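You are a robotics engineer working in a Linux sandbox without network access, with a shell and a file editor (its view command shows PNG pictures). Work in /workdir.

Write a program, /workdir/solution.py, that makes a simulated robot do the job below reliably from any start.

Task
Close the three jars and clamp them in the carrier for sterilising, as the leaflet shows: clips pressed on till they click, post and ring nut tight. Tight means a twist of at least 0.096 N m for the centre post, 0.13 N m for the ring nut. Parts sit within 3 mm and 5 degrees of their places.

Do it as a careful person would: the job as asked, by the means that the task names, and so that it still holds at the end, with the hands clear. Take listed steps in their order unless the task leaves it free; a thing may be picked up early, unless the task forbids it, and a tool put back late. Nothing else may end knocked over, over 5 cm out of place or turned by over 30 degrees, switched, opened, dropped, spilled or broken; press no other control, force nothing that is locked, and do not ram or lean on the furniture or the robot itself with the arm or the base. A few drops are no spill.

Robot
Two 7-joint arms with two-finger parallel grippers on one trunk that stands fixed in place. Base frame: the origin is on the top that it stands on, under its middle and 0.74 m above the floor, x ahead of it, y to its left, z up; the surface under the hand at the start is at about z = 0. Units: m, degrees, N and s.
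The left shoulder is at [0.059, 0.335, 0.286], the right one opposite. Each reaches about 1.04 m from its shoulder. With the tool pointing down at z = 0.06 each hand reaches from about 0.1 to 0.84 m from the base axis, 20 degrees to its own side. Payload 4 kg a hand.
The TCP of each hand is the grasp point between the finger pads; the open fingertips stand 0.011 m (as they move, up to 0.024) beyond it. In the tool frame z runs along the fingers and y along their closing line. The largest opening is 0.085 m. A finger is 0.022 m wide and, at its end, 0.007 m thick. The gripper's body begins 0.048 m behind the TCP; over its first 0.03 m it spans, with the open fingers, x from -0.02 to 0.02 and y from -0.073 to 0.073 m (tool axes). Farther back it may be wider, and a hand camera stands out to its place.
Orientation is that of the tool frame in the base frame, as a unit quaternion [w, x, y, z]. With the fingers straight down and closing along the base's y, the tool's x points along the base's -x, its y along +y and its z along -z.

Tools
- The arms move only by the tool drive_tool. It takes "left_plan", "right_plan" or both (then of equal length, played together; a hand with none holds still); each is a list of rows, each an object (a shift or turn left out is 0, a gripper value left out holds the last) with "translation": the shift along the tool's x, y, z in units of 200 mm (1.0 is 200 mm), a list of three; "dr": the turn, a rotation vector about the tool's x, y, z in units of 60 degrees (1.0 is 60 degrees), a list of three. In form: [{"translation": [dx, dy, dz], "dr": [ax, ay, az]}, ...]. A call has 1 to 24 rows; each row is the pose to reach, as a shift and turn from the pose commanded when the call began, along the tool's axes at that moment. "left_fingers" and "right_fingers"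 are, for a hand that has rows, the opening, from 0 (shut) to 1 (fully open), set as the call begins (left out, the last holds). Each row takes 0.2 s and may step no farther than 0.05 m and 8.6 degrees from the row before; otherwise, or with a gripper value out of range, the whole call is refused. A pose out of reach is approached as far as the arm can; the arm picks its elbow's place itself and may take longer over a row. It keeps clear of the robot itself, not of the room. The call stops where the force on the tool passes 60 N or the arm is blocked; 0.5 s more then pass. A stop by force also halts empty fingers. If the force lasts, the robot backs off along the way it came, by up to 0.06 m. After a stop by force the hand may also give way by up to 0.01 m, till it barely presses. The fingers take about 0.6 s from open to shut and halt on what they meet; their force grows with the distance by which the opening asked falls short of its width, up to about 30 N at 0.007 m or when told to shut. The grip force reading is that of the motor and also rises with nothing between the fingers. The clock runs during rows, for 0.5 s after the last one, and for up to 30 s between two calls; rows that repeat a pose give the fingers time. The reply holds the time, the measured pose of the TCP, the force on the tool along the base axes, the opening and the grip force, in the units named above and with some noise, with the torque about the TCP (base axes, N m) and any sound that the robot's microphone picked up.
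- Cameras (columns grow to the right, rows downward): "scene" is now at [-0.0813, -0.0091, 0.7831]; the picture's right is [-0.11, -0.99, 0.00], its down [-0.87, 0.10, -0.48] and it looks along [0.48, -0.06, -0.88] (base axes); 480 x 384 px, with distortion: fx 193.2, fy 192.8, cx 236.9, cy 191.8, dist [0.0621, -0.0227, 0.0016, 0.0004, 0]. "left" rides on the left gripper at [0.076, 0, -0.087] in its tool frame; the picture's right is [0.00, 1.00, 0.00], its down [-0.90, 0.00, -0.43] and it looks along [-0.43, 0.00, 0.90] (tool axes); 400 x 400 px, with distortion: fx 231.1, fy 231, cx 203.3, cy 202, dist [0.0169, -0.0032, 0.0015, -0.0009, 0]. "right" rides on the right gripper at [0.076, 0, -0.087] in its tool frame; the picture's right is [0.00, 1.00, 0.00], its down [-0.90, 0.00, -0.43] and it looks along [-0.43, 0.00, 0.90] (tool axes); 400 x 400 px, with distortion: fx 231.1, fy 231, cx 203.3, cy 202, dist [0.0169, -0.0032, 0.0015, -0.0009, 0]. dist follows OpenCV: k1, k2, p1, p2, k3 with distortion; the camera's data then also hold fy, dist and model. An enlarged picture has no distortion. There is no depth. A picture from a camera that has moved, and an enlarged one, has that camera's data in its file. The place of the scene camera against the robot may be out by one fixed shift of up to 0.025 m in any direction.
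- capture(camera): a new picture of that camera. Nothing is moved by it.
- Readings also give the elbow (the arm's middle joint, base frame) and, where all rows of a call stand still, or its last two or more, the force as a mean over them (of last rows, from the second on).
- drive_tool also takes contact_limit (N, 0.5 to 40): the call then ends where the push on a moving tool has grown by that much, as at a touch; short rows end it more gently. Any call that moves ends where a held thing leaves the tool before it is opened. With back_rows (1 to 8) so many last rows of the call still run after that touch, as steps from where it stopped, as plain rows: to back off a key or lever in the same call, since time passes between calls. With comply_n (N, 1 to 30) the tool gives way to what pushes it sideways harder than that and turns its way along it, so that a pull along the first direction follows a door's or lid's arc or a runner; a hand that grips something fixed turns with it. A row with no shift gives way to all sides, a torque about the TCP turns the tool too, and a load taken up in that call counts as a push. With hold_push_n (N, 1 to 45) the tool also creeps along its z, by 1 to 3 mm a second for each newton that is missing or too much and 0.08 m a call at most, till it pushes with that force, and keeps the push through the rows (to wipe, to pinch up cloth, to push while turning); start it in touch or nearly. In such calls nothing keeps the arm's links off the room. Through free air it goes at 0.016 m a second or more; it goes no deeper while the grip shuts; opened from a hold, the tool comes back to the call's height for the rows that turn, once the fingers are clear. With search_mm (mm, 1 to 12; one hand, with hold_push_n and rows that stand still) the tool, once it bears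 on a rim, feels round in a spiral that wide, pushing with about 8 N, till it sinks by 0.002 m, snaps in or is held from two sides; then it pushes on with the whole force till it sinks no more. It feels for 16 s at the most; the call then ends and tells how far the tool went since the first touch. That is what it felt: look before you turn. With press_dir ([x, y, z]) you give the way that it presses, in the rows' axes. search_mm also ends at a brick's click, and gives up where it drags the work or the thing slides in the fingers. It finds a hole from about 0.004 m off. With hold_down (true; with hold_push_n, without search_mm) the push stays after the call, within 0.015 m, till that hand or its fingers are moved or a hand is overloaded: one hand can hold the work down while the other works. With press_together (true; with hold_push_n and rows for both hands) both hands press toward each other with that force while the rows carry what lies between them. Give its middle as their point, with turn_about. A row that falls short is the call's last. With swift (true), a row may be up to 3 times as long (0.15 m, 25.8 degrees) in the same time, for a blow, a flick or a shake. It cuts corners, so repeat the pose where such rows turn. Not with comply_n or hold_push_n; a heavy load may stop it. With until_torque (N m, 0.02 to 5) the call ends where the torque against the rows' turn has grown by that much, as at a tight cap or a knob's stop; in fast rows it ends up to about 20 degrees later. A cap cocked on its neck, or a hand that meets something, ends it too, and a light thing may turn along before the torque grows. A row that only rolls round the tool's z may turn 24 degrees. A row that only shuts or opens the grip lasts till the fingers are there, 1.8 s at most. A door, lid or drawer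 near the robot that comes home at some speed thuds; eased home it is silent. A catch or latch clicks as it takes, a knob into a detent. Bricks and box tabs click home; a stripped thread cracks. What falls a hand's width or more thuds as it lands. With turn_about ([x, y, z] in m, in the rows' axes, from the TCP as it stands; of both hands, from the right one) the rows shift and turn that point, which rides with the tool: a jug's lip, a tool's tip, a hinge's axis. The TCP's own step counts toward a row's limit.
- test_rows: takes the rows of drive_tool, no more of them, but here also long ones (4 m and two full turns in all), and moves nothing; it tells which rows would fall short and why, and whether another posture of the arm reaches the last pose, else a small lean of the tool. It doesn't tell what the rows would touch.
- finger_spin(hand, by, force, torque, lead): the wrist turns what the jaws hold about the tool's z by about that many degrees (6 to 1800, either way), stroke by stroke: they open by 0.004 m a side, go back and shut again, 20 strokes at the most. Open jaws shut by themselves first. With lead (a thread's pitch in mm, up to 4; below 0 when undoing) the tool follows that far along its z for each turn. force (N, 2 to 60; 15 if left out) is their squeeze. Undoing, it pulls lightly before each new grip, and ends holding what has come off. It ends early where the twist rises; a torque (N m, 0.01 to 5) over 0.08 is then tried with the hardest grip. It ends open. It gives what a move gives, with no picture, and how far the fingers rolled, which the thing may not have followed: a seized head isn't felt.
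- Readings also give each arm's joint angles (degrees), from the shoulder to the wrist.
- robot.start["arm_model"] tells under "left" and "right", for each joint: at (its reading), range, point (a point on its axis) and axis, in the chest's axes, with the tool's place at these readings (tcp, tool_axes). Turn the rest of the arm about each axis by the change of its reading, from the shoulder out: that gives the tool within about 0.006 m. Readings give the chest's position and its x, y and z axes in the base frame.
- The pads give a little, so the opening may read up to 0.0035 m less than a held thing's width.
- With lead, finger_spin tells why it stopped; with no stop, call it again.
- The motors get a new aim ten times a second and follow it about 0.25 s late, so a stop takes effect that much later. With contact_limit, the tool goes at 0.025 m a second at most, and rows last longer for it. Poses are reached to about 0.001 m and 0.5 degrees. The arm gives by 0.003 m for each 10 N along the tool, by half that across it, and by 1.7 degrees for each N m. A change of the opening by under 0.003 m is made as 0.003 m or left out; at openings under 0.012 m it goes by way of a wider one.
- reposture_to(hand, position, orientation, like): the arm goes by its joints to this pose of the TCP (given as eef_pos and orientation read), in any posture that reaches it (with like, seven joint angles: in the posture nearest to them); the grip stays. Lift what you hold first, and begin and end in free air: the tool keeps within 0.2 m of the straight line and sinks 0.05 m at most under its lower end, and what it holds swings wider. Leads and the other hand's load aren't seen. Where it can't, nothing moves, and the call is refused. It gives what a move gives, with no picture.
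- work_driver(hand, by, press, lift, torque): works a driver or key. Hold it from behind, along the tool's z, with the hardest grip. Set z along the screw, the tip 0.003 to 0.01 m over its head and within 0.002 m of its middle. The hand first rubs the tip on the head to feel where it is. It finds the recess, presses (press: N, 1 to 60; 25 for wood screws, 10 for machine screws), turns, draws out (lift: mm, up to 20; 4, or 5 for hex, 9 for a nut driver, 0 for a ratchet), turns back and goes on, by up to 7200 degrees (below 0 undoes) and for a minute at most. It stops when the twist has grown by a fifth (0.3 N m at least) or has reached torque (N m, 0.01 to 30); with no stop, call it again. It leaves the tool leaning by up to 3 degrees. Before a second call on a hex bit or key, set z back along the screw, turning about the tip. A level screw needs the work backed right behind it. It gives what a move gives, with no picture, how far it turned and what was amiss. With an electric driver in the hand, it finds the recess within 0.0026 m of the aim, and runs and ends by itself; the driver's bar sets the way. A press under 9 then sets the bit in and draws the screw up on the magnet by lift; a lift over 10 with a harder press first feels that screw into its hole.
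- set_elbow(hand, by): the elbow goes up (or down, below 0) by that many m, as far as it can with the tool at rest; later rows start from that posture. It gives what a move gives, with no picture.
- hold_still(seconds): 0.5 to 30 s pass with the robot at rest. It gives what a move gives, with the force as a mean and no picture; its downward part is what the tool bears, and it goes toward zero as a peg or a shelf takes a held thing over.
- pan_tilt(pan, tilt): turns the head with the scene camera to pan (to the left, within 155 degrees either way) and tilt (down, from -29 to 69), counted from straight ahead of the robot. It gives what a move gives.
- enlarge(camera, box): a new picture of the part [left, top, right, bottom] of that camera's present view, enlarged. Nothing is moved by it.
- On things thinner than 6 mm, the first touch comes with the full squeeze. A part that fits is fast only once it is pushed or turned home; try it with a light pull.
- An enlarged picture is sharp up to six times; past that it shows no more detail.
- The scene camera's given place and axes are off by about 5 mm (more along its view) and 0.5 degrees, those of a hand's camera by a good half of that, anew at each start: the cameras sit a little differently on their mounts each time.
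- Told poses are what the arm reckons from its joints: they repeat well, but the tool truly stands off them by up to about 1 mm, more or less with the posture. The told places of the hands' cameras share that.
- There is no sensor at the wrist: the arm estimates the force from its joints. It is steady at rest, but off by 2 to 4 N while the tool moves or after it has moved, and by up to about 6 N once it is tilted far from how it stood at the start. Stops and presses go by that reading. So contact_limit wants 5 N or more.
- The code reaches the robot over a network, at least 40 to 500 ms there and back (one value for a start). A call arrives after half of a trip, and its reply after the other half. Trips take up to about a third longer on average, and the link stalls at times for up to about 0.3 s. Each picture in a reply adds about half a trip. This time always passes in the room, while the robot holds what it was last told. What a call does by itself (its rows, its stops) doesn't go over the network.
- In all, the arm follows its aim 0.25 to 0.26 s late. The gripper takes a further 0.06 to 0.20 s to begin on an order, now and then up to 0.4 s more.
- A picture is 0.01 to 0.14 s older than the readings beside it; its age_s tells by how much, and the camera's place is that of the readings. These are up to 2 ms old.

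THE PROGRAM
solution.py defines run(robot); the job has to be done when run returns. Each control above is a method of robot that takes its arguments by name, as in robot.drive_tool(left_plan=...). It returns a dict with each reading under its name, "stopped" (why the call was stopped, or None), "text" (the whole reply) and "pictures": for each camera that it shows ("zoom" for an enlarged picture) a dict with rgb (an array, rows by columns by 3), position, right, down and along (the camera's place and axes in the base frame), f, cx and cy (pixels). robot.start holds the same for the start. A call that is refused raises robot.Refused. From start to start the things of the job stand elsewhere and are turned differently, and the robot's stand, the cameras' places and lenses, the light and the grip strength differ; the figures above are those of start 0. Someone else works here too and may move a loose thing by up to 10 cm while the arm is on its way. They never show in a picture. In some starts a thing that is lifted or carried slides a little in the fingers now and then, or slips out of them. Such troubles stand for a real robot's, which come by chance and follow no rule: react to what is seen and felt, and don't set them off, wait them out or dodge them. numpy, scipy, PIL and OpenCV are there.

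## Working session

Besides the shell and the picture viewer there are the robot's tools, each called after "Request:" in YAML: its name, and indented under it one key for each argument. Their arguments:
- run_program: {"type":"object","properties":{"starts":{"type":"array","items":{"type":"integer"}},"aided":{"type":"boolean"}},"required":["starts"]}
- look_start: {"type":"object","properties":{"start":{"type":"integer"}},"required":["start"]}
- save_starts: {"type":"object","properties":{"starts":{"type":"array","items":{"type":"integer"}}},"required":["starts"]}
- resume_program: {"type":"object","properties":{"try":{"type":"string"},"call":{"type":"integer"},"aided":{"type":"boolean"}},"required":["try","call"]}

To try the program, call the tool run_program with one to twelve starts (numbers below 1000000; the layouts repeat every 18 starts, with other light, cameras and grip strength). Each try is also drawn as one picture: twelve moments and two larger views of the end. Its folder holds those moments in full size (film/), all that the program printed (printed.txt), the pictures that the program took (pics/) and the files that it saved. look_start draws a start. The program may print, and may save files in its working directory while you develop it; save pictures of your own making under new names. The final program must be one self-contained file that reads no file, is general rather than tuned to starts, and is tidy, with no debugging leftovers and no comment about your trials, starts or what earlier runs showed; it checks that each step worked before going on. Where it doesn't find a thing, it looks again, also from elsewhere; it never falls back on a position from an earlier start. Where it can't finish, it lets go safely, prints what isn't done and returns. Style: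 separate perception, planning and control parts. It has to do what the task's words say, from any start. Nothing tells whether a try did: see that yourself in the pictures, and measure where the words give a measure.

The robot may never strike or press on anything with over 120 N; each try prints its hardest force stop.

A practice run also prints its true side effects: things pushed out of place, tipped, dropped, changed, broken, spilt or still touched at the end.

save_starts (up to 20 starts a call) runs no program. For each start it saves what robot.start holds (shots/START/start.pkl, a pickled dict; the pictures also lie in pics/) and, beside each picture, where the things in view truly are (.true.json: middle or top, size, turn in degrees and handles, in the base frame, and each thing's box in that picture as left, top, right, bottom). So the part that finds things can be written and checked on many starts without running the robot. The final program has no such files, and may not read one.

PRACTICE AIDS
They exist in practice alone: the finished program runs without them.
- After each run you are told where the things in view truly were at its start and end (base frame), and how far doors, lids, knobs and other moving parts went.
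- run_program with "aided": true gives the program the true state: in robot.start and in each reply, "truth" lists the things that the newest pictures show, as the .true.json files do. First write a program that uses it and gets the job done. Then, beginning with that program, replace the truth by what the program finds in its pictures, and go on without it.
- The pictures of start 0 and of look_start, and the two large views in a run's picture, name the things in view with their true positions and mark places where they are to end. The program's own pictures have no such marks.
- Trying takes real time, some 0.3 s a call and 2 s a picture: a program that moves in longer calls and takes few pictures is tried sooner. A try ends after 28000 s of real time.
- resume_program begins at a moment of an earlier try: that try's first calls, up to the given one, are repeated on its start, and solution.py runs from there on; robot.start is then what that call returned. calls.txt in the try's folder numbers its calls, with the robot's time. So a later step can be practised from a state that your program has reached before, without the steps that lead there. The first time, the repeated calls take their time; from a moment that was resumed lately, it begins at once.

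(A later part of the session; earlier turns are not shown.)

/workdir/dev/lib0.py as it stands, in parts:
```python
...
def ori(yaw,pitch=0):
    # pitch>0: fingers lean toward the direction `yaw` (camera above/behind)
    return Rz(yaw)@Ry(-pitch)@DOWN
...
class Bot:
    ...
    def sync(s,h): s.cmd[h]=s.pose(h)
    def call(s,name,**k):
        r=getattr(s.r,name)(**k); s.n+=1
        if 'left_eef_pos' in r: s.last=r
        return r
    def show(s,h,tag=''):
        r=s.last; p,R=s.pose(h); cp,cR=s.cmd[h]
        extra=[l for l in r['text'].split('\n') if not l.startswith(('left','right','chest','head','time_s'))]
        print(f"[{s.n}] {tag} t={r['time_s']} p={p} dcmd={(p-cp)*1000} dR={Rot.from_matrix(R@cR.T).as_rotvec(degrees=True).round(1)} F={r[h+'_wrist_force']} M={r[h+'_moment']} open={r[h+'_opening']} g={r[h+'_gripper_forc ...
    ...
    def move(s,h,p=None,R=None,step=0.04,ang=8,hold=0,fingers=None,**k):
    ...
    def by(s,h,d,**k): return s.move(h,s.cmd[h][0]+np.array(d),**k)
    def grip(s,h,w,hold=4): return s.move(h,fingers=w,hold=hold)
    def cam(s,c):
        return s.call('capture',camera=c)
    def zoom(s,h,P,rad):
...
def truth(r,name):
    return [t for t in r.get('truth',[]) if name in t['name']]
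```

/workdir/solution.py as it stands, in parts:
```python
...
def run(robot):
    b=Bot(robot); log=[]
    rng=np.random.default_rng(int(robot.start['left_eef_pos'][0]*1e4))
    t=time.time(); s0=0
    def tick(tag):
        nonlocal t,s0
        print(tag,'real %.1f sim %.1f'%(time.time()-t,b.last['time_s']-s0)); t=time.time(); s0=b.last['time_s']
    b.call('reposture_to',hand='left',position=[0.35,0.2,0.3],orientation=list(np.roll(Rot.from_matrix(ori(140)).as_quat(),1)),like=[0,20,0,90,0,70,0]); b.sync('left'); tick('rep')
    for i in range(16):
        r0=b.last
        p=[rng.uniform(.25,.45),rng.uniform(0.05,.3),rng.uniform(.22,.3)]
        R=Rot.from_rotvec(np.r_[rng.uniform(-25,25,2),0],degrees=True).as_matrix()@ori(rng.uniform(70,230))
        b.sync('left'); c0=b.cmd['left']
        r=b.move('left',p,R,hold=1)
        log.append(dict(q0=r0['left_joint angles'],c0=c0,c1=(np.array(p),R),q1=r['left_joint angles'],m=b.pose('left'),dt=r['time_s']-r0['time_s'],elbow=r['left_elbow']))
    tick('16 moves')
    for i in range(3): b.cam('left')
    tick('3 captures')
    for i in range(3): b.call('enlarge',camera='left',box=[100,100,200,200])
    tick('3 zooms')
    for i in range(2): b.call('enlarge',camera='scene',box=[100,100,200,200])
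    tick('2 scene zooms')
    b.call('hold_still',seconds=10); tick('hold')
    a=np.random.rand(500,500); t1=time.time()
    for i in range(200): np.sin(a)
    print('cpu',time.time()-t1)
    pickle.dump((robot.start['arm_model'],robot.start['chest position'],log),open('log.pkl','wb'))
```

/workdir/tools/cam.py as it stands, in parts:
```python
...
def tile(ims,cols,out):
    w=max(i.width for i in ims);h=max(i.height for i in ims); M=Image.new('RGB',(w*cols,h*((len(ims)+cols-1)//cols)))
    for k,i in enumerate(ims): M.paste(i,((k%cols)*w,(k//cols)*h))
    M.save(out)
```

Request:
run_program:
  starts: [0,1,5,13]
  aided: true

```text
start 0: the program ran to its end; ended at 66 s after 26 calls; force stops 0; side effects: none; picture: runs/006_start0/film.png
truly, at the start (base frame, m): little coulis jar middle [0.247, 0.106, 0.05], turned 169.0 degrees; rubber seal middle [0.269, 0.235, 0.019], turned -90.0 degrees; glass lid middle [0.235, -0.237, 0.018], turned -93.0 degrees; little coulis jar middle [0.371, 0.096, 0.05], turned -8.0 degrees; rubber seal middle [0.365, 0.235, 0.019], turned -90.0 degrees; glass lid middle [0.365, -0.24, 0.018], turned -90.0 degrees; little coulis jar middle [0.47, 0.152, 0.05], turned -179.0 degrees; rubber seal middle [0.461, 0.235, 0.019], turned -90.0 degrees; glass lid middle [0.461, -0.24, 0.018], turned -90.0 degrees; three-armed holder middle [0.278, -0.13, 0.018], turned 90.0 degrees; spring clip middle [0.274, -0.329, 0.017], turned -70.0 degrees; spring clip middle [0.228, -0.355, 0.017], turned 121.0 degrees; spring clip middle [0.453, -0.319, 0.017], turned 83.0 degrees; centre post middle [0.255, 0.015, 0.072], turned -90.0 degrees; ring nut middle [0.212, -0.008, 0.014], turned 88.0 degrees; jar carrier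 leaflet middle [0.629, -0.204, 0.133], turned -90.0 degrees
truly, at the end (base frame, m): little coulis jar middle [0.247, 0.106, 0.05], turned 169.0 degrees; rubber seal middle [0.269, 0.235, 0.019], turned -90.0 degrees; glass lid middle [0.235, -0.237, 0.018], turned -93.0 degrees; little coulis jar middle [0.371, 0.096, 0.05], turned -8.0 degrees; rubber seal middle [0.365, 0.235, 0.019], turned -90.0 degrees; glass lid middle [0.365, -0.24, 0.018], turned -90.0 degrees; little coulis jar middle [0.47, 0.152, 0.05], turned -179.0 degrees; rubber seal middle [0.461, 0.235, 0.019], turned -90.0 degrees; glass lid middle [0.461, -0.24, 0.018], turned -90.0 degrees; three-armed holder middle [0.278, -0.13, 0.018], turned 90.0 degrees; spring clip middle [0.274, -0.329, 0.017], turned -70.0 degrees; spring clip middle [0.228, -0.355, 0.017], turned 121.0 degrees; spring clip middle [0.453, -0.319, 0.017], turned 83.0 degrees; centre post middle [0.255, 0.015, 0.072], turned -90.0 degrees; ring nut middle [0.212, -0.008, 0.014], turned 88.0 degrees; jar carrier work board middle [0.365, -0.055, 0.012], turned -90.0 degrees
rep real 4.7 sim 7.1
16 moves real 31.8 sim 43.4
3 captures real 2.7 sim 0.0
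3 zooms real 2.4 sim 0.0
2 scene zooms real 1.8 sim 0.0
hold real 6.5 sim 15.1
cpu 0.48241090774536133

start 1: the program ran to its end; ended at 57 s after 26 calls; force stops 0; side effects: none; picture: runs/006_start1/film.png
truly, at the start (base frame, m): little coulis jar middle [0.225, 0.08, 0.05], turned -62.0 degrees; rubber seal middle [0.269, 0.235, 0.019], turned -90.0 degrees; glass lid middle [0.209, -0.256, 0.016], turned 116.0 degrees; little coulis jar middle [0.365, 0.13, 0.05], turned -90.0 degrees; rubber seal middle [0.365, 0.235, 0.019], turned -90.0 degrees; glass lid middle [0.365, -0.24, 0.018], turned -90.0 degrees; little coulis jar middle [0.488, 0.107, 0.05], turned -172.0 degrees; rubber seal middle [0.461, 0.235, 0.019], turned -90.0 degrees; glass lid middle [0.456, -0.207, 0.018], turned -25.0 degrees; three-armed holder middle [0.278, -0.13, 0.018], turned 90.0 degrees; spring clip middle [0.263, -0.396, 0.017], turned 4.0 degrees; spring clip middle [0.335, -0.307, 0.017], turned 14.0 degrees; spring clip middle [0.429, -0.389, 0.017], turned 165.0 degrees; centre post middle [0.255, 0.015, 0.072], turned -90.0 degrees; ring nut middle [0.27, -0.023, 0.02], turned 151.0 degrees; jar carrier leaflet middle [0.628, -0.203, 0.133], turned -90.0 degrees
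truly, at the end (base frame, m): little coulis jar middle [0.225, 0.08, 0.05], turned -62.0 degrees; rubber seal middle [0.269, 0.235, 0.019], turned -90.0 degrees; glass lid middle [0.209, -0.256, 0.016], turned 116.0 degrees; little coulis jar middle [0.365, 0.13, 0.05], turned -90.0 degrees; rubber seal middle [0.365, 0.235, 0.019], turned -90.0 degrees; glass lid middle [0.365, -0.24, 0.018], turned -90.0 degrees; little coulis jar middle [0.488, 0.107, 0.05], turned -172.0 degrees; rubber seal middle [0.461, 0.235, 0.019], turned -90.0 degrees; glass lid middle [0.456, -0.207, 0.018], turned -25.0 degrees; three-armed holder middle [0.278, -0.13, 0.018], turned 90.0 degrees; spring clip middle [0.263, -0.396, 0.017], turned 4.0 degrees; spring clip middle [0.335, -0.307, 0.017], turned 14.0 degrees; spring clip middle [0.429, -0.389, 0.017], turned 165.0 degrees; centre post middle [0.255, 0.015, 0.072], turned -90.0 degrees; ring nut middle [0.27, -0.023, 0.02], turned 151.0 degrees; jar carrier leaflet middle [0.628, -0.203, 0.133], turned -90.0 degrees
rep real 4.7 sim 7.0
16 moves real 28.2 sim 38.3
3 captures real 1.9 sim 0.0
3 zooms real 1.3 sim 0.0
2 scene zooms real 1.1 sim 0.0
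hold real 6.4 sim 11.5
cpu 0.472714900970459

start 5: the program ran to its end; ended at 63 s after 26 calls; force stops 0; side effects: none; picture: runs/006_start5/film.png
truly, at the start (base frame, m): little coulis jar middle [0.222, 0.093, 0.05], turned -90.0 degrees; rubber seal middle [0.219, 0.235, 0.019], turned -90.0 degrees; glass lid middle [0.219, -0.24, 0.018], turned -90.0 degrees; little coulis jar middle [0.315, 0.13, 0.05], turned -90.0 degrees; rubber seal middle [0.315, 0.235, 0.019], turned -90.0 degrees; glass lid middle [0.315, -0.24, 0.018], turned -90.0 degrees; little coulis jar middle [0.419, 0.111, 0.05], turned 75.0 degrees; rubber seal middle [0.411, 0.235, 0.019], turned -90.0 degrees; glass lid middle [0.411, -0.24, 0.018], turned -90.0 degrees; three-armed holder middle [0.228, -0.13, 0.018], turned 90.0 degrees; spring clip middle [0.24, -0.415, 0.014], turned -15.0 degrees; spring clip middle [0.274, -0.314, 0.017], turned 126.0 degrees; spring clip middle [0.348, -0.377, 0.017], turned -39.0 degrees; centre post middle [0.205, 0.015, 0.072], turned -90.0 degrees; ring nut middle [0.2, -0.045, 0.037], turned -90.0 degrees; jar carrier leaflet middle [0.587, -0.215, 0.133], turned -91.0 degrees
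truly, at the end (base frame, m): little coulis jar middle [0.222, 0.093, 0.05], turned -90.0 degrees; rubber seal middle [0.219, 0.235, 0.019], turned -90.0 degrees; glass lid middle [0.219, -0.24, 0.018], turned -90.0 degrees; little coulis jar middle [0.315, 0.13, 0.05], turned -90.0 degrees; rubber seal middle [0.315, 0.235, 0.019], turned -90.0 degrees; glass lid middle [0.315, -0.24, 0.018], turned -90.0 degrees; little coulis jar middle [0.419, 0.111, 0.05], turned 75.0 degrees; rubber seal middle [0.411, 0.235, 0.019], turned -90.0 degrees; glass lid middle [0.411, -0.24, 0.018], turned -90.0 degrees; three-armed holder middle [0.228, -0.13, 0.018], turned 90.0 degrees; spring clip middle [0.24, -0.415, 0.014], turned -15.0 degrees; spring clip middle [0.274, -0.314, 0.017], turned 126.0 degrees; spring clip middle [0.348, -0.377, 0.017], turned -39.0 degrees; centre post middle [0.205, 0.015, 0.072], turned -90.0 degrees; ring nut middle [0.2, -0.045, 0.037], turned -90.0 degrees; jar carrier leaflet middle [0.587, -0.215, 0.133], turned -91.0 degrees
rep real 4.6 sim 7.1
16 moves real 30.7 sim 42.4
3 captures real 1.9 sim 0.0
3 zooms real 1.6 sim 0.0
2 scene zooms real 1.4 sim 0.0
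hold real 6.4 sim 13.2
cpu 0.47374653816223145

start 13: the program ran to its end; ended at 58 s after 26 calls; force stops 0; side effects: none; picture: runs/006_start13/film.png
truly, at the start (base frame, m): little coulis jar middle [0.226, 0.087, 0.05], turned -144.0 degrees; rubber seal middle [0.269, 0.235, 0.019], turned -90.0 degrees; glass lid middle [0.269, -0.24, 0.018], turned -90.0 degrees; little coulis jar middle [0.336, 0.126, 0.05], turned -114.0 degrees; rubber seal middle [0.365, 0.235, 0.019], turned -90.0 degrees; glass lid middle [0.365, -0.24, 0.018], turned -90.0 degrees; little coulis jar middle [0.428, 0.116, 0.05], turned -13.0 degrees; rubber seal middle [0.461, 0.235, 0.019], turned -90.0 degrees; glass lid middle [0.461, -0.24, 0.018], turned -90.0 degrees; three-armed holder middle [0.278, -0.13, 0.018], turned 90.0 degrees; spring clip middle [0.285, -0.398, 0.017], turned 82.0 degrees; spring clip middle [0.331, -0.301, 0.017], turned -5.0 degrees; spring clip middle [0.426, -0.391, 0.017], turned 157.0 degrees; centre post middle [0.255, 0.015, 0.072], turned -90.0 degrees; ring nut middle [0.25, -0.045, 0.037], turned -90.0 degrees; jar carrier leaflet middle [0.63, -0.22, 0.133], turned -90.0 degrees
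truly, at the end (base frame, m): little coulis jar middle [0.226, 0.087, 0.05], turned -144.0 degrees; rubber seal middle [0.269, 0.235, 0.019], turned -90.0 degrees; little coulis jar middle [0.336, 0.126, 0.05], turned -114.0 degrees; rubber seal middle [0.365, 0.235, 0.019], turned -90.0 degrees; glass lid middle [0.365, -0.24, 0.018], turned -90.0 degrees; little coulis jar middle [0.428, 0.116, 0.05], turned -13.0 degrees; rubber seal middle [0.461, 0.235, 0.019], turned -90.0 degrees; glass lid middle [0.461, -0.24, 0.018], turned -90.0 degrees; three-armed holder middle [0.278, -0.13, 0.018], turned 90.0 degrees; spring clip middle [0.285, -0.398, 0.017], turned 82.0 degrees; spring clip middle [0.331, -0.301, 0.017], turned -5.0 degrees; spring clip middle [0.426, -0.391, 0.017], turned 157.0 degrees; centre post middle [0.255, 0.015, 0.072], turned -90.0 degrees; ring nut middle [0.25, -0.045, 0.037], turned -90.0 degrees; jar carrier leaflet middle [0.63, -0.22, 0.133], turned -90.0 degrees; carrier base middle [0.405, -0.055, 0.025], turned -90.0 degrees
rep real 4.6 sim 6.9
16 moves real 28.2 sim 38.5
3 captures real 1.9 sim 0.0
3 zooms real 1.6 sim 0.0
2 scene zooms real 1.2 sim 0.0
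hold real 6.8 sim 12.1
cpu 0.47553372383117676
```

```bash
cd /workdir; for d in runs/00[6-9]*; do echo $d; ls $d; cat $d/printed.txt; done; ls
```

```text
runs/006_start0
calls.txt
film
film.png
log.pkl
pics
printed.txt
solution.py
rep real 4.7 sim 7.1
16 moves real 31.8 sim 43.4
3 captures real 2.7 sim 0.0
3 zooms real 2.4 sim 0.0
2 scene zooms real 1.8 sim 0.0
hold real 6.5 sim 15.1
cpu 0.48241090774536133
runs/006_start1
calls.txt
film
film.png
log.pkl
pics
printed.txt
solution.py
rep real 4.7 sim 7.0
16 moves real 28.2 sim 38.3
3 captures real 1.9 sim 0.0
3 zooms real 1.3 sim 0.0
2 scene zooms real 1.1 sim 0.0
hold real 6.4 sim 11.5
cpu 0.472714900970459
runs/006_start13
calls.txt
film
film.png
log.pkl
pics
printed.txt
solution.py
rep real 4.6 sim 6.9
16 moves real 28.2 sim 38.5
3 captures real 1.9 sim 0.0
3 zooms real 1.6 sim 0.0
2 scene zooms real 1.2 sim 0.0
hold real 6.8 sim 12.1
cpu 0.47553372383117676
runs/006_start5
calls.txt
film
film.png
log.pkl
pics
printed.txt
solution.py
rep real 4.6 sim 7.1
16 moves real 30.7 sim 42.4
3 captures real 1.9 sim 0.0
3 zooms real 1.6 sim 0.0
2 scene zooms real 1.4 sim 0.0
hold real 6.4 sim 13.2
cpu 0.47374653816223145
dev
pics
runs
shots
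solution.py
start0
tools
v
```

```bash
cd /workdir; cat > tools/fitik.py <<'E'
import numpy as np,pickle,glob
from scipy.spatial.transform import Rotation as Rot
np.set_printoptions(precision=1,suppress=True,linewidth=160)
def mk(m,chest):
    P=np.array(m['point'])+chest; A=np.array(m['axis']); A/=np.linalg.norm(A,axis=1)[:,None]; q0=np.array(m['at']); tcp=np.array(m['tcp'])+chest; T=np.array(m['tool_axes']).T
    def fk(q):
        R=np.eye(3); t=np.zeros(3); pts=[];ax=[]
        for i in range(7):
            pts.append(R@P[i]+t); ax.append(R@A[i])
            r=Rot.from_rotvec(A[i]*np.radians(q[i]-q0[i])).as_matrix()
            t=R@(P[i]-r@P[i])+t; R=R@r
        return R@tcp+t,R@T,np.array(pts),np.array(ax)
    return fk
def sim(fk,q,c0,c1,w=1,W=np.ones(7),n=30):
    q=np.array(q,float); rv=Rot.from_matrix(c0[1].T@c1[1]).as_rotvec()
    for s in list(np.linspace(0,1,n+1)[1:])+[1,1]:
        p,R,pts,ax=fk(q)
        e=np.r_[c0[0]+(c1[0]-c0[0])*s-p,Rot.from_matrix(c0[1]@Rot.from_rotvec(rv*s).as_matrix()@R.T).as_rotvec()]
        J=np.vstack([np.cross(ax,p-pts).T,ax.T])*W
        q+=np.degrees(W*(J.T@np.linalg.solve(J@J.T+1e-6*np.eye(6),e)))
    return q
for f in sorted(glob.glob('runs/006*/log.pkl'))[:2]:
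    m,chest,log=pickle.load(open(f,'rb')); fk=mk(m['left'],np.array(chest))
    for l in log:
        p,R,pts,ax=fk(l['q1']); q=sim(fk,l['q0'],l['c0'],l['c1'])
        print(np.array(l['q1']),q-l['q1'],'fk',(p-l['m'][0])*1000,'elb',(fk(q)[2][3]-pts[3])*1000,'%.1f'%l['dt'])
for s in (0,3):
  d=pickle.load(open(f'shots/{s}/start.pkl','rb'))
  np.set_printoptions(precision=4)
  for h in('left','right'):
    p,R,pts,ax=mk(d['arm_model'][h],np.array(d['chest position']))(np.zeros(7)); print(h,d[h+'_joint angles'],p,R.round(3).tolist(),pts.round(4).tolist(),ax.round(2).tolist())
E
python3 tools/fitik.py
```

```text
[ -5.5 -16.9 -49.  129.1  -7.4  37.2 -36.3] [ 5.6  1.9  3.1  0.   4.6 -0.2 -4.9] fk [ 0.3 -0.6  0.7] elb [13.6 12.2  4. ] 2.3
[  4.5   1.1  -3.1 121.4 -15.1  66.4  17.4] [-7.9  0.1 -7.9  0.1  0.  -0.3 -0.4] fk [-0.3 -0.1  0.2] elb [-1.1  1.2  0. ] 2.1
[ 30.5   7.3 -26.2 106.9  28.2  64.6  41.2] [-0.  -0.1  0.4  0.1 -0.4 -0.3  0.6] fk [-0.2 -0.4  0.7] elb [-0.4  0.2  0.1] 3.8
[  6.4  18.3 -20.9 103.7 -19.3  50.9  43.6] [ 0.3 -0.1  0.   0.   0.3 -0.2 -0.6] fk [-0.1  0.4 -0. ] elb [-0.8 -0.5  0.3] 2.8
[-11.2  17.4  -8.8 102.7  -9.5  72.7  49.7] [ 0.1  0.3  0.1 -0.3 -0.1 -0.   0.4] fk [-0.3  0.4 -0.1] elb [ 1.9  0.1 -0.6] 2.4
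[ 23.5  25.    1.2  83.7   2.7  98.4 -54.9] [-0.1 -0.1  0.1  0.1  0.  -0.   0.2] fk [-0.3 -0.7 -0.2] elb [-0.2  0.4  0.2] 3.3
[ 3.9 23.2 -8.5 97.6  2.3 82.5  6.3] [ 0.   0.   0.  -0.2  0.1  0.2 -0.3] fk [-0.5 -0.2  0.1] elb [ 0.2 -0.1 -0.1] 2.5
[ 32.1  23.1  -0.1  98.8  13.5  79.8 -65. ] [-0.1  0.2 -0.  -0.1  0.   0.1 -0.1] fk [-0.7 -0.4  0.1] elb [ 1.4 -0.6 -0.7] 2.5
[ 37.3  22.8  -7.8  90.1  19.1  69.5 -50.5] [ 0.2 -0.2 -0.1  0.4  0.5 -0.3 -0.6] fk [ 0.  -0.4  0.2] elb [-1.2  0.2  0.5] 2.0
[ 50.7  10.7 -14.8 116.8  31.9  68.1 -55.1] [-0.3  0.1 -0.2 -0.2 -0.2  0.2  0.4] fk [ 0.1 -0.4  0.1] elb [ 0.6 -0.1 -0.1] 1.9
[ 34.5   0.2  -6.4 111.6   4.7  66.2 -29.2] [ 0.6 -0.2  0.6  0.2  0.  -0.2 -0.1] fk [0.1 0.1 0.2] elb [-1.2  0.8 -0. ] 1.8
[  8.1   0.5  25.1 128.5 -40.5  47.4   2.3] [ 0.5  0.1  0.2 -0.2  0.4  0.2 -0.4] fk [0.5 0.2 0.6] elb [ 0.6 -0.1 -0. ] 2.6
[30.3 23.6  3.2 94.9  5.2 87.7 51.7] [-0.2 -0.2 -0.1  0.3  0.1 -0.3  0. ] fk [ 0.  -0.2  0.3] elb [-0.7  1.2  0.5] 4.2
[ 40.3  -0.9  13.2 119.8  14.6  68.4 -75.5] [ 2.3  0.2  2.2 -0.1 -0.   0.2  0.1] fk [0.  0.  0.2] elb [ 1.5 -1.   0. ] 4.3
[ 50.8 -13.   13.3 128.6  16.3  48.3 -50.3] [-2.6  0.1 -1.7 -0.1 -1.1 -0.3  1.6] fk [-0.6  0.  -0.2] elb [-3.2 -3.   0.1] 2.3
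[58.3 23.5 11.  94.   7.8 84.4 -9.3] [-0.9 -0.1 -1.3 -0.   0.4 -0.1 -0.9] fk [0.2 0.3 0.1] elb [1.6 2.3 0.4] 2.6
[-22.2  22.8 -21.1  88.5 -13.5  83.9  62.1] [ 4.6 -0.8  6.  -0.1 -1.6  0.7  1.7] fk [ 0.2  0.3 -0.1] elb [  0.5 -13.6   1.9] 1.9
[  0.    7.3 -13.5 104.6  -8.9  77.3 -39.8] [-0.6 -0.  -0.6  0.1  0.  -0.1 -0.2] fk [ 0.  -0.1  0.1] elb [-0.2  0.6  0. ] 3.2
[ -2.5  12.3 -29.3  99.6  12.7  74.5  56.1] [-0.8 -0.  -0.8  0.2  0.1 -0.2 -0. ] fk [ 0.2 -0.2  0.1] elb [-0.3  1.3  0. ] 3.7
[ 29.5  33.3 -17.3  79.5   9.5  93.  -27.4] [-0.2 -0.2 -0.5  0.3  0.3 -0.2 -0.1] fk [ 0.7 -0.4 -0. ] elb [-0.8  1.3  0.9] 2.6
[  9.5 -17.3   0.  133.  -10.   40.4   8.4] [ 0.7  0.2  0.2 -0.4  0.7  0.7 -0.9] fk [ 0.6 -0.2  0.3] elb [1.8 1.1 0.5] 2.2
[ 17.1   7.  -33.2 104.1  13.8  78.8 -38.1] [ 0.1 -0.3  0.4  0.2 -0.3 -0.3  0.2] fk [ 0.2 -0.4  0.2] elb [-2.1  0.5  0.2] 1.7
[ 15.8   4.9 -30.5 120.7  28.   53.4 -44.4] [-0.  -0.1 -0.4  0.3  0.5 -0.2 -0.9] fk [ 0.4  0.  -0. ] elb [-0.6  0.2  0. ] 1.3
[-19.9   5.9 -17.7 115.9 -16.4  60.6  37.3] [ 7.7 -0.3  8.  -0.2 -0.3  0.8  0.2] fk [-0.  -0.1 -0. ] elb [ 1.2 -5.5  0.1] 2.3
[ 25.1  22.5 -38.   99.6  22.7  71.2  31.7] [-0.9 -0.2 -0.7  0.2 -0.1 -0.2  0.4] fk [-0.2 -0.2  0. ] elb [-0.   2.8  0.4] 3.0
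[ 28.   24.4 -31.9  85.7  27.9  86.8  26.3] [ 0.3  0.1 -0.1  0.1  0.4  0.  -0.6] fk [ 0.  -0.   0.1] elb [-0.  -1.1 -0.2] 1.4
[-26.4   3.   -9.2 113.1 -30.1  61.3  67.4] [-0.3  0.1 -0.  -0.  -0.   0.4 -0.1] fk [ 0.6 -0.4  0.3] elb [ 0.9  0.5 -0.1] 2.6
[27.8 28.8 -8.3 84.   3.5 78.2  6.4] [ -7.4   1.3 -12.1  -0.2   5.6   0.4  -5.4] fk [0.4 0.4 0.1] elb [17.1 22.  -4.1] 2.2
[30.4 21.  -8.3 97.3  3.8 64.9 -0.7] [ 0.3  0.   0.1  0.1  0.2 -0.  -0.6] fk [ 0.3 -0.8  0.4] elb [-0.1 -0.8 -0.1] 1.3
[ 31.4  -2.4  -2.6 112.5 -11.1  62.3 -64.8] [-0.  -0.2  0.6  0.3 -0.6  0.   1.1] fk [ 0.7 -0.   0.2] elb [-1.1  0.6 -0.1] 2.7
[ 26.8   6.4  -7.2 110.3  -5.4  52.1  46.9] [ 1.5 -0.2  1.3  0.3  0.2 -0.2 -0.4] fk [ 0.6 -0.3  0.3] elb [-1.5 -0.6  0.1] 3.8
[ 45.4  23.8   2.8  91.8   4.6  88.7 -10.8] [-3.   0.2 -4.1 -0.3  1.1  0.3 -1.1] fk [-0.2  0.1  0.2] elb [ 6.8  5.9 -0.5] 2.4
left [-9.0, 20.9, -49.3, 84.7, 15.9, 81.6, 139.2] [0.0598 0.3287 1.3305] [[-1.0, -0.0, -0.0], [0.0, -1.0, 0.0], [-0.0, 0.0, 1.0]] [[0.0599, 0.3301, 0.1576], [0.0599, 0.3355, 0.2859], [0.0599, 0.3419, 0.4963], [0.0599, 0.3355, 0.7067], [0.0598, 0.3291, 0.9151], [0.0598, 0.3289, 1.021], [0.0598, 0.3287, 1.1885]] [[0.0, 0.0, -1.0], [0.0, 1.0, 0.0], [-0.0, 0.0, 1.0], [0.0, 1.0, -0.0], [-0.0, 0.0, 1.0], [0.0, 1.0, -0.0], [-0.0, 0.0, 1.0]]
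right [-13.5, 13.2, -39.6, 98.3, 8.8, 71.7, 151.9] [ 0.0599 -0.3285  1.3305] [[-1.0, -0.0, 0.0], [0.0, -1.0, 0.0], [0.0, 0.0, 1.0]] [[0.0599, -0.3299, 0.1576], [0.0599, -0.3353, 0.2859], [0.0599, -0.3417, 0.4964], [0.0599, -0.3353, 0.7067], [0.0599, -0.3289, 0.9151], [0.0599, -0.3287, 1.021], [0.0599, -0.3285, 1.1884]] [[0.0, 0.0, 1.0], [-0.0, 1.0, 0.0], [-0.0, -0.0, -1.0], [-0.0, 1.0, -0.0], [-0.0, -0.0, -1.0], [-0.0, 1.0, -0.0], [-0.0, -0.0, -1.0]]
left [1.3, 23.0, -41.9, 80.2, 15.1, 82.4, 137.0] [0.06   0.3284 1.3305] [[-1.0, 0.0, -0.0], [-0.0, -1.0, 0.0], [0.0, 0.0, 1.0]] [[0.06, 0.3298, 0.1575], [0.06, 0.3352, 0.2858], [0.06, 0.3416, 0.4962], [0.06, 0.3352, 0.7066], [0.06, 0.3288, 0.915], [0.06, 0.3287, 1.021], [0.06, 0.3285, 1.1885]] [[0.0, 0.0, -1.0], [0.0, 1.0, 0.0], [-0.0, 0.0, 1.0], [-0.0, 1.0, -0.0], [0.0, 0.0, 1.0], [-0.0, 1.0, -0.0], [-0.0, 0.0, 1.0]]
right [67.6, -54.1, 63.6, 103.7, 47.9, 102.5, 175.4] [ 0.0602 -0.3288  1.3306] [[-1.0, -0.0, 0.0], [0.0, -1.0, 0.0], [0.0, 0.0, 1.0]] [[0.06, -0.3302, 0.1575], [0.0601, -0.3356, 0.2858], [0.06, -0.3419, 0.4962], [0.06, -0.3355, 0.7066], [0.0601, -0.3291, 0.9151], [0.0601, -0.3289, 1.0211], [0.0602, -0.3288, 1.1885]] [[0.0, 0.0, 1.0], [0.0, 1.0, 0.0], [-0.0, -0.0, -1.0], [0.0, 1.0, -0.0], [-0.0, -0.0, -1.0], [0.0, 1.0, -0.0], [-0.0, -0.0, -1.0]]
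```

```bash
cd /workdir; cat >> dev/lib0.py <<'E'
def quat(R): return [float(x) for x in np.roll(Rot.from_matrix(R).as_quat(),1)]
def rep(b,h,p,R,like=None):
    k={'like':like} if like else {}
    b.call('reposture_to',hand=h,position=[float(x) for x in p],orientation=quat(R),**k); b.cmd[h]=(np.array(p,float),R); b.show(h,'rep')
def tr(b,name,cam='scene'):
    r=b.cam(cam)
    for t in truth(r,name): print('   TRUE',{k:v for k,v in t.items() if k not in('box','size')})
E
cat > dev/e4.py <<'E'
def run(robot):
    b=Bot(robot); L='left'; R_='right'
    rep(b,R_,[0.35,-0.15,0.25],ori(-90),[30,20,0,90,0,70,60])
    rep(b,L,[0.35,0.22,0.27],ori(-90,115.5),[0,20,0,90,0,70,100])
    for w in (0.085,0.06,0.02):
        b.grip(R_,w); b.show(R_,'w')
        b.zoom(L,[0.35,-0.15,0.33],0.125)
    b.move(R_,R=ori(-180)); b.zoom(L,[0.35,-0.15,0.36],0.15)
    b.grip(R_,0.085); b.zoom(L,[0.35,-0.15,0.33],0.125)
    b.move(R_,[0.3,-0.25,0.35])
    rep(b,L,[0.255,0.015,0.25],ori(150),[40,20,0,90,0,70,0])
    b.move(L,[0.255,0.015,0.105],fingers=0.04)
    b.grip(L,0,6); b.show(L,'grip')
    b.by(L,[0,0,0.05],hold=2); b.show(L,'lift'); b.zoom(L,[0.255,0.015,0.13],0.06)
    b.move(L,[0.405,-0.055,0.145],hold=2); b.show(L,'hover'); tr(b,'post')
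    b.by(L,[0,0,-0.03],step=0.003,contact_limit=6); b.show(L,'touch'); tr(b,'post')
    b.move(L,hold=4,hold_push_n=8,search_mm=5); b.show(L,'search'); tr(b,'post')
    for i in range(3):
        r=b.call('finger_spin',hand=L,by=1800,force=20,torque=0.15,lead=1.25); b.sync(L); b.show(L,'spin'); tr(b,'post'); tr(b,'carrier base',L)
E
cat dev/lib0.py dev/e4.py > solution.py
```

```text
(no output)
```

Request:
run_program:
  starts: [0]
  aided: true

```text
start 0: the program crashed; ended at 6 s after 2 calls; force stops 0; side effects: none; picture: runs/007_start0/film.png
truly, at the start (base frame, m): little coulis jar middle [0.247, 0.106, 0.05], turned 169.0 degrees; rubber seal middle [0.269, 0.235, 0.019], turned -90.0 degrees; glass lid middle [0.235, -0.237, 0.018], turned -93.0 degrees; little coulis jar middle [0.371, 0.096, 0.05], turned -8.0 degrees; rubber seal middle [0.365, 0.235, 0.019], turned -90.0 degrees; glass lid middle [0.365, -0.24, 0.018], turned -90.0 degrees; little coulis jar middle [0.47, 0.152, 0.05], turned -179.0 degrees; rubber seal middle [0.461, 0.235, 0.019], turned -90.0 degrees; glass lid middle [0.461, -0.24, 0.018], turned -90.0 degrees; three-armed holder middle [0.278, -0.13, 0.018], turned 90.0 degrees; spring clip middle [0.274, -0.329, 0.017], turned -70.0 degrees; spring clip middle [0.228, -0.355, 0.017], turned 121.0 degrees; spring clip middle [0.453, -0.319, 0.017], turned 83.0 degrees; centre post middle [0.255, 0.015, 0.072], turned -90.0 degrees; ring nut middle [0.212, -0.008, 0.014], turned 88.0 degrees; jar carrier leaflet middle [0.629, -0.204, 0.133], turned -90.0 degrees
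truly, at the end (base frame, m): little coulis jar middle [0.247, 0.106, 0.05], turned 169.0 degrees; rubber seal middle [0.269, 0.235, 0.019], turned -90.0 degrees; glass lid middle [0.235, -0.237, 0.018], turned -93.0 degrees; little coulis jar middle [0.371, 0.096, 0.05], turned -8.0 degrees; rubber seal middle [0.365, 0.235, 0.019], turned -90.0 degrees; glass lid middle [0.365, -0.24, 0.018], turned -90.0 degrees; little coulis jar middle [0.47, 0.152, 0.05], turned -179.0 degrees; rubber seal middle [0.461, 0.235, 0.019], turned -90.0 degrees; glass lid middle [0.461, -0.24, 0.018], turned -90.0 degrees; three-armed holder middle [0.278, -0.13, 0.018], turned 90.0 degrees; spring clip middle [0.274, -0.329, 0.017], turned -70.0 degrees; spring clip middle [0.228, -0.355, 0.017], turned 121.0 degrees; spring clip middle [0.453, -0.319, 0.017], turned 83.0 degrees; centre post middle [0.255, 0.015, 0.072], turned -90.0 degrees; ring nut middle [0.212, -0.008, 0.014], turned 88.0 degrees; carrier base middle [0.405, -0.055, 0.025], turned -90.0 degrees
[1] rep t=5.7 p=[ 0.3501 -0.1505  0.2501] dcmd=[ 0.1 -0.5  0.1] dR=[0.3 0.2 0.3] F=[0.4, -1.3, 0.6] M=[0.43, 0.02, -0.06] open=0.0852 g=0.0 q=[14.3, 9.3, -19.6, 108.1, 3.2, 63.1, 55.2]  
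Traceback (most recent call last):
  File "solution.py", line 76, in run
    rep(b,L,[0.35,0.22,0.27],ori(-90,115.5),[0,20,0,90,0,70,100])
    ~~~^^^^^^^^^^^^^^^^^^^^^^^^^^^^^^^^^^^^^^^^^^^^^^^^^^^^^^^^^^
  File "solution.py", line 69, in rep
    b.call('reposture_to',hand=h,position=[float(x) for x in p],orientation=quat(R),**k); b.cmd[h]=(np.array(p,float),R); b.show(h,'rep')
    ~~~~~~^^^^^^^^^^^^^^^^^^^^^^^^^^^^^^^^^^^^^^^^^^^^^^^^^^^^^^^^^^^^^^^^^^^^^^^^^^^^^^
  File "solution.py", line 20, in call
    r=getattr(s.r,name)(**k); s.n+=1
Refused: it found no way there; nothing moved
```

```bash
cd /workdir; mkdir -p src; cat > src/00_head.py <<'E'
"""Closes three jars and clamps them in the sterilising carrier.

The steps follow the leaflet: centre post, jars, seals, lids, clips, holder, ring nut.
Lengths are in metres and angles in degrees; a pose is a 4 x 4 matrix in the base frame.
"""
import itertools

import cv2
import numpy as np
from scipy import ndimage
from scipy.optimize import least_squares
from scipy.spatial.transform import Rotation

MM = 0.001
X, Y, Z = np.eye(3)


class Setback(Exception):
    """A step did not work out, but may be tried again."""


E
cat > src/10_geometry.py <<'E'
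# ======================================================================================
# Geometry
# ======================================================================================

def norm(v):
    return np.linalg.norm(v, axis=-1)


def unit(v):
    v = np.asarray(v, float)
    return v / np.maximum(norm(v), 1e-12)[..., None]


def wrap(angle, period=360.0):
    return (angle + period / 2) % period - period / 2


def heading(angle):
    return np.array([np.cos(np.radians(angle)), np.sin(np.radians(angle)), 0.0])


def bearing(v):
    return np.degrees(np.arctan2(v[1], v[0]))


def angle_between(a, b):
    return np.degrees(np.arccos(np.clip(np.sum(unit(a) * unit(b), axis=-1), -1, 1)))


def shift(x, y=None, z=None):
    pose = np.eye(4)
    pose[:3, 3] = x if y is None else (x, y, z)
    return pose


def turn(axis, angle):
    pose = np.eye(4)
    pose[:3, :3] = Rotation.from_rotvec(unit(axis) * np.radians(angle)).as_matrix()
    return pose


def frame(origin, y_axis, z_axis):
    """The pose with this z axis and a y axis as near to the given one as can be."""
    z_axis = unit(z_axis)
    x_axis = unit(np.cross(y_axis, z_axis))
    pose = shift(origin)
    pose[:3, :3] = np.c_[x_axis, np.cross(z_axis, x_axis), z_axis]
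    return pose


def inverse(pose):
    return np.linalg.inv(pose)


def carry(pose, points):
    """Points (n, 3) moved by a pose, or by each of a stack of poses."""
    points = np.asarray(points, float)
    moved = points @ np.swapaxes(pose[..., :3, :3], -1, -2)
    return moved + (pose[..., None, :3, 3] if points.ndim > 1 else pose[..., :3, 3])


def twist(vector):
    """The small move given by a shift and a rotation vector (radians)."""
    pose = shift(vector[:3])
    pose[:3, :3] = Rotation.from_rotvec(vector[3:]).as_matrix()
    return pose


def turn_vector(a, b):
    """The rotation vector, in the axes of a, that turns pose a into pose b."""
    return Rotation.from_matrix(a[:3, :3].T @ b[:3, :3]).as_rotvec(degrees=True)


def gap(a, b):
    """The distance and the angle between two poses."""
    return norm(a[:3, 3] - b[:3, 3]), norm(turn_vector(a, b))


def turned_about(pose, point, axis, angle):
    return shift(point) @ turn(axis, angle) @ shift(-np.asarray(point)) @ pose


def line(a, b, step=0.04, angle=7.5, extra_turns=0):
    """Evenly spaced poses from just after a to b; whole turns about the vertical may be added."""
    swing = Rotation.from_matrix(b[:3, :3] @ a[:3, :3].T)
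    spin = 2 * np.degrees(np.arctan2(*swing.as_quat(canonical=True)[2:]))
    lean = (Rotation.from_euler("z", -spin, degrees=True) * swing).as_rotvec(degrees=True)
    spin += 360 * extra_turns
    count = max(norm(b[:3, 3] - a[:3, 3]) / step, np.hypot(spin, norm(lean)) / angle, 1)
    share = np.linspace(0, 1, int(np.ceil(count - 1e-6)) + 1)[1:, None]
    turns = (Rotation.from_rotvec(share * spin * Z, degrees=True)
             * Rotation.from_rotvec(share * lean, degrees=True))
    poses = np.tile(np.eye(4), (len(share), 1, 1))
    poses[:, :3, :3] = turns.as_matrix() @ a[:3, :3]
    poses[:, :3, 3] = a[:3, 3] + share * (b[:3, 3] - a[:3, 3])
    return poses


def polyline(poses, **spacing):
    return np.concatenate([line(a, b, **spacing) for a, b in zip(poses, poses[1:])])


class Box:
    """A box given by its extents along the axes of a pose."""

    def __init__(self, xs, ys, zs, pose=np.eye(4), scale=1.0):
        low, high = np.sort(np.array([xs, ys, zs], float) * scale).T
        self.half = (high - low) / 2
        self.pose = pose @ shift((high + low) / 2)

    def distance(self, points):
        beyond = np.abs((points - self.pose[:3, 3]) @ self.pose[:3, :3]) - self.half
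        return norm(np.maximum(beyond, 0)) + np.minimum(beyond.max(-1), 0)

    def corners(self):
        return carry(self.pose, np.array(list(itertools.product((-1, 1), repeat=3))) * self.half)

    def surface(self, spacing):
        ticks = [np.linspace(-h, h, int(np.ceil(2 * h / spacing)) + 1) for h in self.half]
        grid = np.stack(np.meshgrid(*ticks), -1).reshape(-1, 3)
        return carry(self.pose, grid[(np.abs(grid) > self.half - 1e-9).any(1)])


def nearest(solids, points):
    """The signed distance from each point to the nearest of some solids."""
    return np.min([solid.distance(points) for solid in solids], axis=0)


E
cat > src/40_kin.py <<'E'
# ======================================================================================
# Planning: the arm
# ======================================================================================

def skew(v):
    return np.cross(np.eye(3), v)


def about(axis, angles):
    """Rotation matrices about one axis, for an array of angles in radians."""
    k = skew(axis)
    return np.eye(3) + np.sin(angles)[..., None, None] * k + (1 - np.cos(angles))[..., None, None] * (k @ k)


class Kinematics:
    """One seven-joint arm. Postures are arrays (n, 7) of joint angles."""

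    def __init__(self, model, chest):
        self.rest = np.array(model["at"])
        self.low, self.high = np.array(model["range"]).T
        self.points = carry(chest, model["point"])
        self.axes = unit(np.array(model["axis"]) @ chest[:3, :3].T)
        self.tool = chest @ frame(model["tcp"], *model["tool_axes"][1:])
        upright, points, axes = (part[0] for part in self.forward(np.zeros((1, 7))))
        self.upright = upright[:3, :3]
        self.signs = np.sign(axes.sum(1))
        self.shoulder = points[1]
        self.lengths = norm(np.diff([points[1], points[3], points[5], upright[:3, 3]], axis=0))

    def forward(self, postures):
        """The tool's poses, and a point on each joint's axis with that axis."""
        angles = np.radians(postures - self.rest)
        rot, origin = np.tile(np.eye(3), (len(angles), 1, 1)), np.zeros((len(angles), 3))
        points, axes = [], []
        for joint, (point, axis) in enumerate(zip(self.points, self.axes)):
            points.append(rot @ point + origin)
            axes.append(rot @ axis)
            rot = rot @ about(axis, angles[:, joint])
            origin = points[-1] - rot @ point
        poses = np.tile(np.eye(4), (len(angles), 1, 1))
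        poses[:, :3, :3], poses[:, :3, 3] = rot, origin
        return poses @ self.tool, np.stack(points, 1), np.stack(axes, 1)

    def nudge(self, postures, target):
        """The least joint motion towards a pose, and how far off the tool was before it."""
        tool, points, axes = self.forward(postures)
        spin = np.cross(tool[:, :3, :3], target[..., :3, :3], axis=-2).sum(-1) / 2
        error = np.c_[target[..., :3, 3] - tool[:, :3, 3], spin]
        levers = np.concatenate([np.cross(axes, tool[:, None, :3, 3] - points), axes], -1)
        weights = np.linalg.solve(np.swapaxes(levers, 1, 2) @ levers + 2e-5 * np.eye(6), error[..., None])
        return postures + np.degrees(levers @ weights)[..., 0], norm(error)

    def follow(self, postures, path):
        """How the arm, from each posture, takes a path of poses: (n, rows, 7), and whether it can."""
        trace, able = [], np.ones(len(postures), bool)
        for target in path:
            before = postures
            for _ in range(3):
                postures, error = self.nudge(postures, target)
            able &= (error < 0.003) & (np.abs(postures - before).max(1) < 35)
            trace.append(postures)
        return np.stack(trace, 1), able

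    def slack(self, postures):
        """The distance to the nearest joint stop."""
        return np.minimum(postures - self.low, self.high - postures).min(-1)

    def postures(self, target, swivel_step=12):
        """A spread of postures that reach a pose."""
        upper, fore, hand = self.lengths
        reach = target[:3, 3] - hand * target[:3, 2] - self.shoulder
        span = norm(reach)
        if not abs(upper - fore) < span < upper + fore:
            return np.zeros((0, 7))
        along = (span ** 2 + upper ** 2 - fore ** 2) / (2 * span)
        across = frame(self.shoulder, Z, reach)[:3, :2]
        swivel = np.radians(np.arange(-90, 91, swivel_step))
        elbow = along * unit(reach) + np.sqrt(upper ** 2 - along ** 2) * np.c_[np.sin(swivel), np.cos(swivel)] @ across.T
        found = []
        for shoulder_side, wrist_side in itertools.product((1, -1), repeat=2):
            rot, angles = np.tile(np.eye(3), (len(elbow), 1, 1)), []
            for link, side in ((elbow, shoulder_side), (reach - elbow, 1), (target[:3, 2], wrist_side)):
                x, y, z = np.einsum("nji,nj->in", rot, np.broadcast_to(unit(link), elbow.shape))
                angles += [np.arctan2(side * y, side * x), side * np.arccos(np.clip(z, -1, 1))]
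                rot = rot @ about(Z, angles[-2]) @ about(Y, angles[-1])
            rest = np.swapaxes(rot, 1, 2) @ target[:3, :3] @ self.upright.T
            angles.append(np.arctan2(rest[:, 1, 0], rest[:, 0, 0]))
            found.append(np.degrees(angles).T * self.signs)
        found = np.concatenate(found)
        found = found[self.slack(found) > -3]
        for _ in range(4):
            found, error = self.nudge(found, target)
        return found[(error < 0.001) & (self.slack(found) > 0)]


E
cat > tools/t1.py <<'E'
import pickle,time
exec(''.join(open('src/'+f).read() for f in ['00_head.py','10_geometry.py','40_kin.py']))
np.set_printoptions(precision=3,suppress=True,linewidth=160)
d=pickle.load(open('shots/0/start.pkl','rb'))
K={h:Kinematics(d['arm_model'][h],shift(d['chest position'])) for h in('left','right')}
k=K['right']; print(k.signs,k.lengths)
T=frame([0.35,-0.15,0.25],Y,-Z)
t=time.time(); P=k.postures(T); print(time.time()-t,len(P)); print(P[::4].round(0))
for q in ([-9.1,18,-25.1,129.6,9.9,39.1,157.3],[-8.4,18.2,-23,130.7,15,30,155],[-84.2,12.4,-87.8,108.4,14.0,71.6,174.3],[-1.8, 21.9, -19.4, 91.5, 7.8, 67.8, 160.8]):
    T,p,a=k.forward(np.array([q])); print(p[0,2],p[0,3],a[0,3],p[0,4])
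for s in range(18):
    d=pickle.load(open(f'shots/{s}/start.pkl','rb')); print(s,d['right_joint angles'],d['right_elbow'])
L=line(frame([0,0,0],Y,-Z),turn(Z,170)@turn(X,30)@frame([0.1,0,0],Y,-Z),extra_turns=-1); print(len(L),max(gap(a,b)[1] for a,b in zip(L,L[1:])),gap(L[-1],turn(Z,170)@turn(X,30)@frame([0.1,0,0],Y,-Z)))
E
python3 tools/t1.py
```

```text
[ 1.  1. -1.  1. -1.  1. -1.] [0.421 0.314 0.31 ]
0.008249521255493164 59
[[ -16.   64. -116.  107.   56.  105.   78.]
 [ -26.   33.  -87.  107.   35.   74.  109.]
 [  57.    8.   29.  109.   -5.   63.  154.]
 [  92.   46.  108.  110.  -43.   88. -155.]
 [ -20.   57. -109.  107. -128.  -96.  -95.]
 [ -24.   25.  -77.  107. -154.  -69.  -61.]
 [  94.   21.   82.  110.  158.  -68.   -4.]
 [  89.   54.  115.  110.  132.  -97.   32.]
 [ 153.  -49.   75.  110.   47.   88.   92.]
 [ 156.  -14.  116.  110.   14.   64.  135.]
 [ -91.  -38.  -82.  107.  -39.   81. -163.]
 [ 161.  -64.   61.  110. -125. -105. -102.]
 [ 148.  -32.   89.  110. -146.  -73.  -70.]
 [-101.  -16. -117.  107.  164.  -66.  -10.]
 [ -93.  -46.  -75.  107.  136.  -89.   25.]]
[ 0.122 -0.352  0.486] [ 0.185 -0.356  0.687] [-0.255  0.958  0.131] [ 0.29  -0.298  0.516]
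[ 0.123 -0.351  0.486] [ 0.187 -0.355  0.686] [-0.233  0.965  0.122] [ 0.289 -0.301  0.513]
[ 0.053 -0.376  0.491] [ 0.057 -0.415  0.698] [-0.06   0.975  0.215] [ 0.252 -0.382  0.634]
[ 0.138 -0.344  0.481] [ 0.215 -0.34   0.677] [-0.278  0.952  0.124] [ 0.395 -0.271  0.6  ]
0 [-13.5, 13.2, -39.6, 98.3, 8.8, 71.7, 151.9] [0.1479, -0.358, 0.6959]
1 [-1.8, 21.9, -19.4, 91.5, 7.8, 67.8, 160.8] [0.215, -0.341, 0.6771]
2 [-8.3, 13.4, -33.3, 100.6, 7.8, 68.5, 153.0] [0.152, -0.35, 0.6961]
3 [67.6, -54.1, 63.6, 103.7, 47.9, 102.5, 175.4] [-0.0599, -0.6459, 0.5369]
4 [-7.6, 16.2, -38.3, 94.2, 10.3, 73.3, 147.4] [0.1719, -0.3521, 0.691]
5 [-5.1, 14.7, -33.2, 96.3, 8.4, 71.4, 150.2] [0.163, -0.3461, 0.6939]
6 [44.7, 30.2, 64.8, 92.5, -28.1, 75.3, -155.6] [0.2201, -0.1843, 0.6469]
7 [-13.8, 7.6, -32.9, 98.5, 4.3, 75.1, 160.1] [0.109, -0.349, 0.7029]
8 [35.8, 41.4, 67.4, 78.0, -37.8, 84.6, -150.6] [0.2953, -0.1719, 0.597]
9 [43.1, 29.0, 65.2, 86.5, -26.5, 81.3, -156.7] [0.2189, -0.1941, 0.6509]
10 [-3.6, 19.7, -18.0, 93.5, 6.5, 67.8, 164.2] [0.1999, -0.344, 0.683]
11 [27.3, 34.5, 52.2, 78.4, -27.0, 80.0, -155.6] [0.279, -0.226, 0.6301]
12 [-7.7, 15.5, -35.5, 99.7, 9.7, 67.9, 149.5] [0.167, -0.3509, 0.6921]
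13 [-3.7, 22.6, -23.6, 89.2, 9.3, 69.9, 158.6] [0.2188, -0.3458, 0.6749]
14 [-11.1, 10.8, -34.5, 97.2, 6.3, 74.0, 155.4] [0.1331, -0.351, 0.7]
15 [-7.8, 5.9, -25.0, 95.0, 2.6, 79.7, 162.2] [0.0991, -0.3411, 0.7051]
16 [-28.8, 11.3, -54.2, 93.6, 9.3, 79.8, 153.4] [0.1241, -0.3739, 0.699]
17 [-16.3, 11.6, -40.7, 98.1, 7.9, 73.2, 153.9] [0.1361, -0.3591, 0.6991]
26 7.398102628778058 (np.float64(0.0), np.float64(1.1459749986906531e-14))
```

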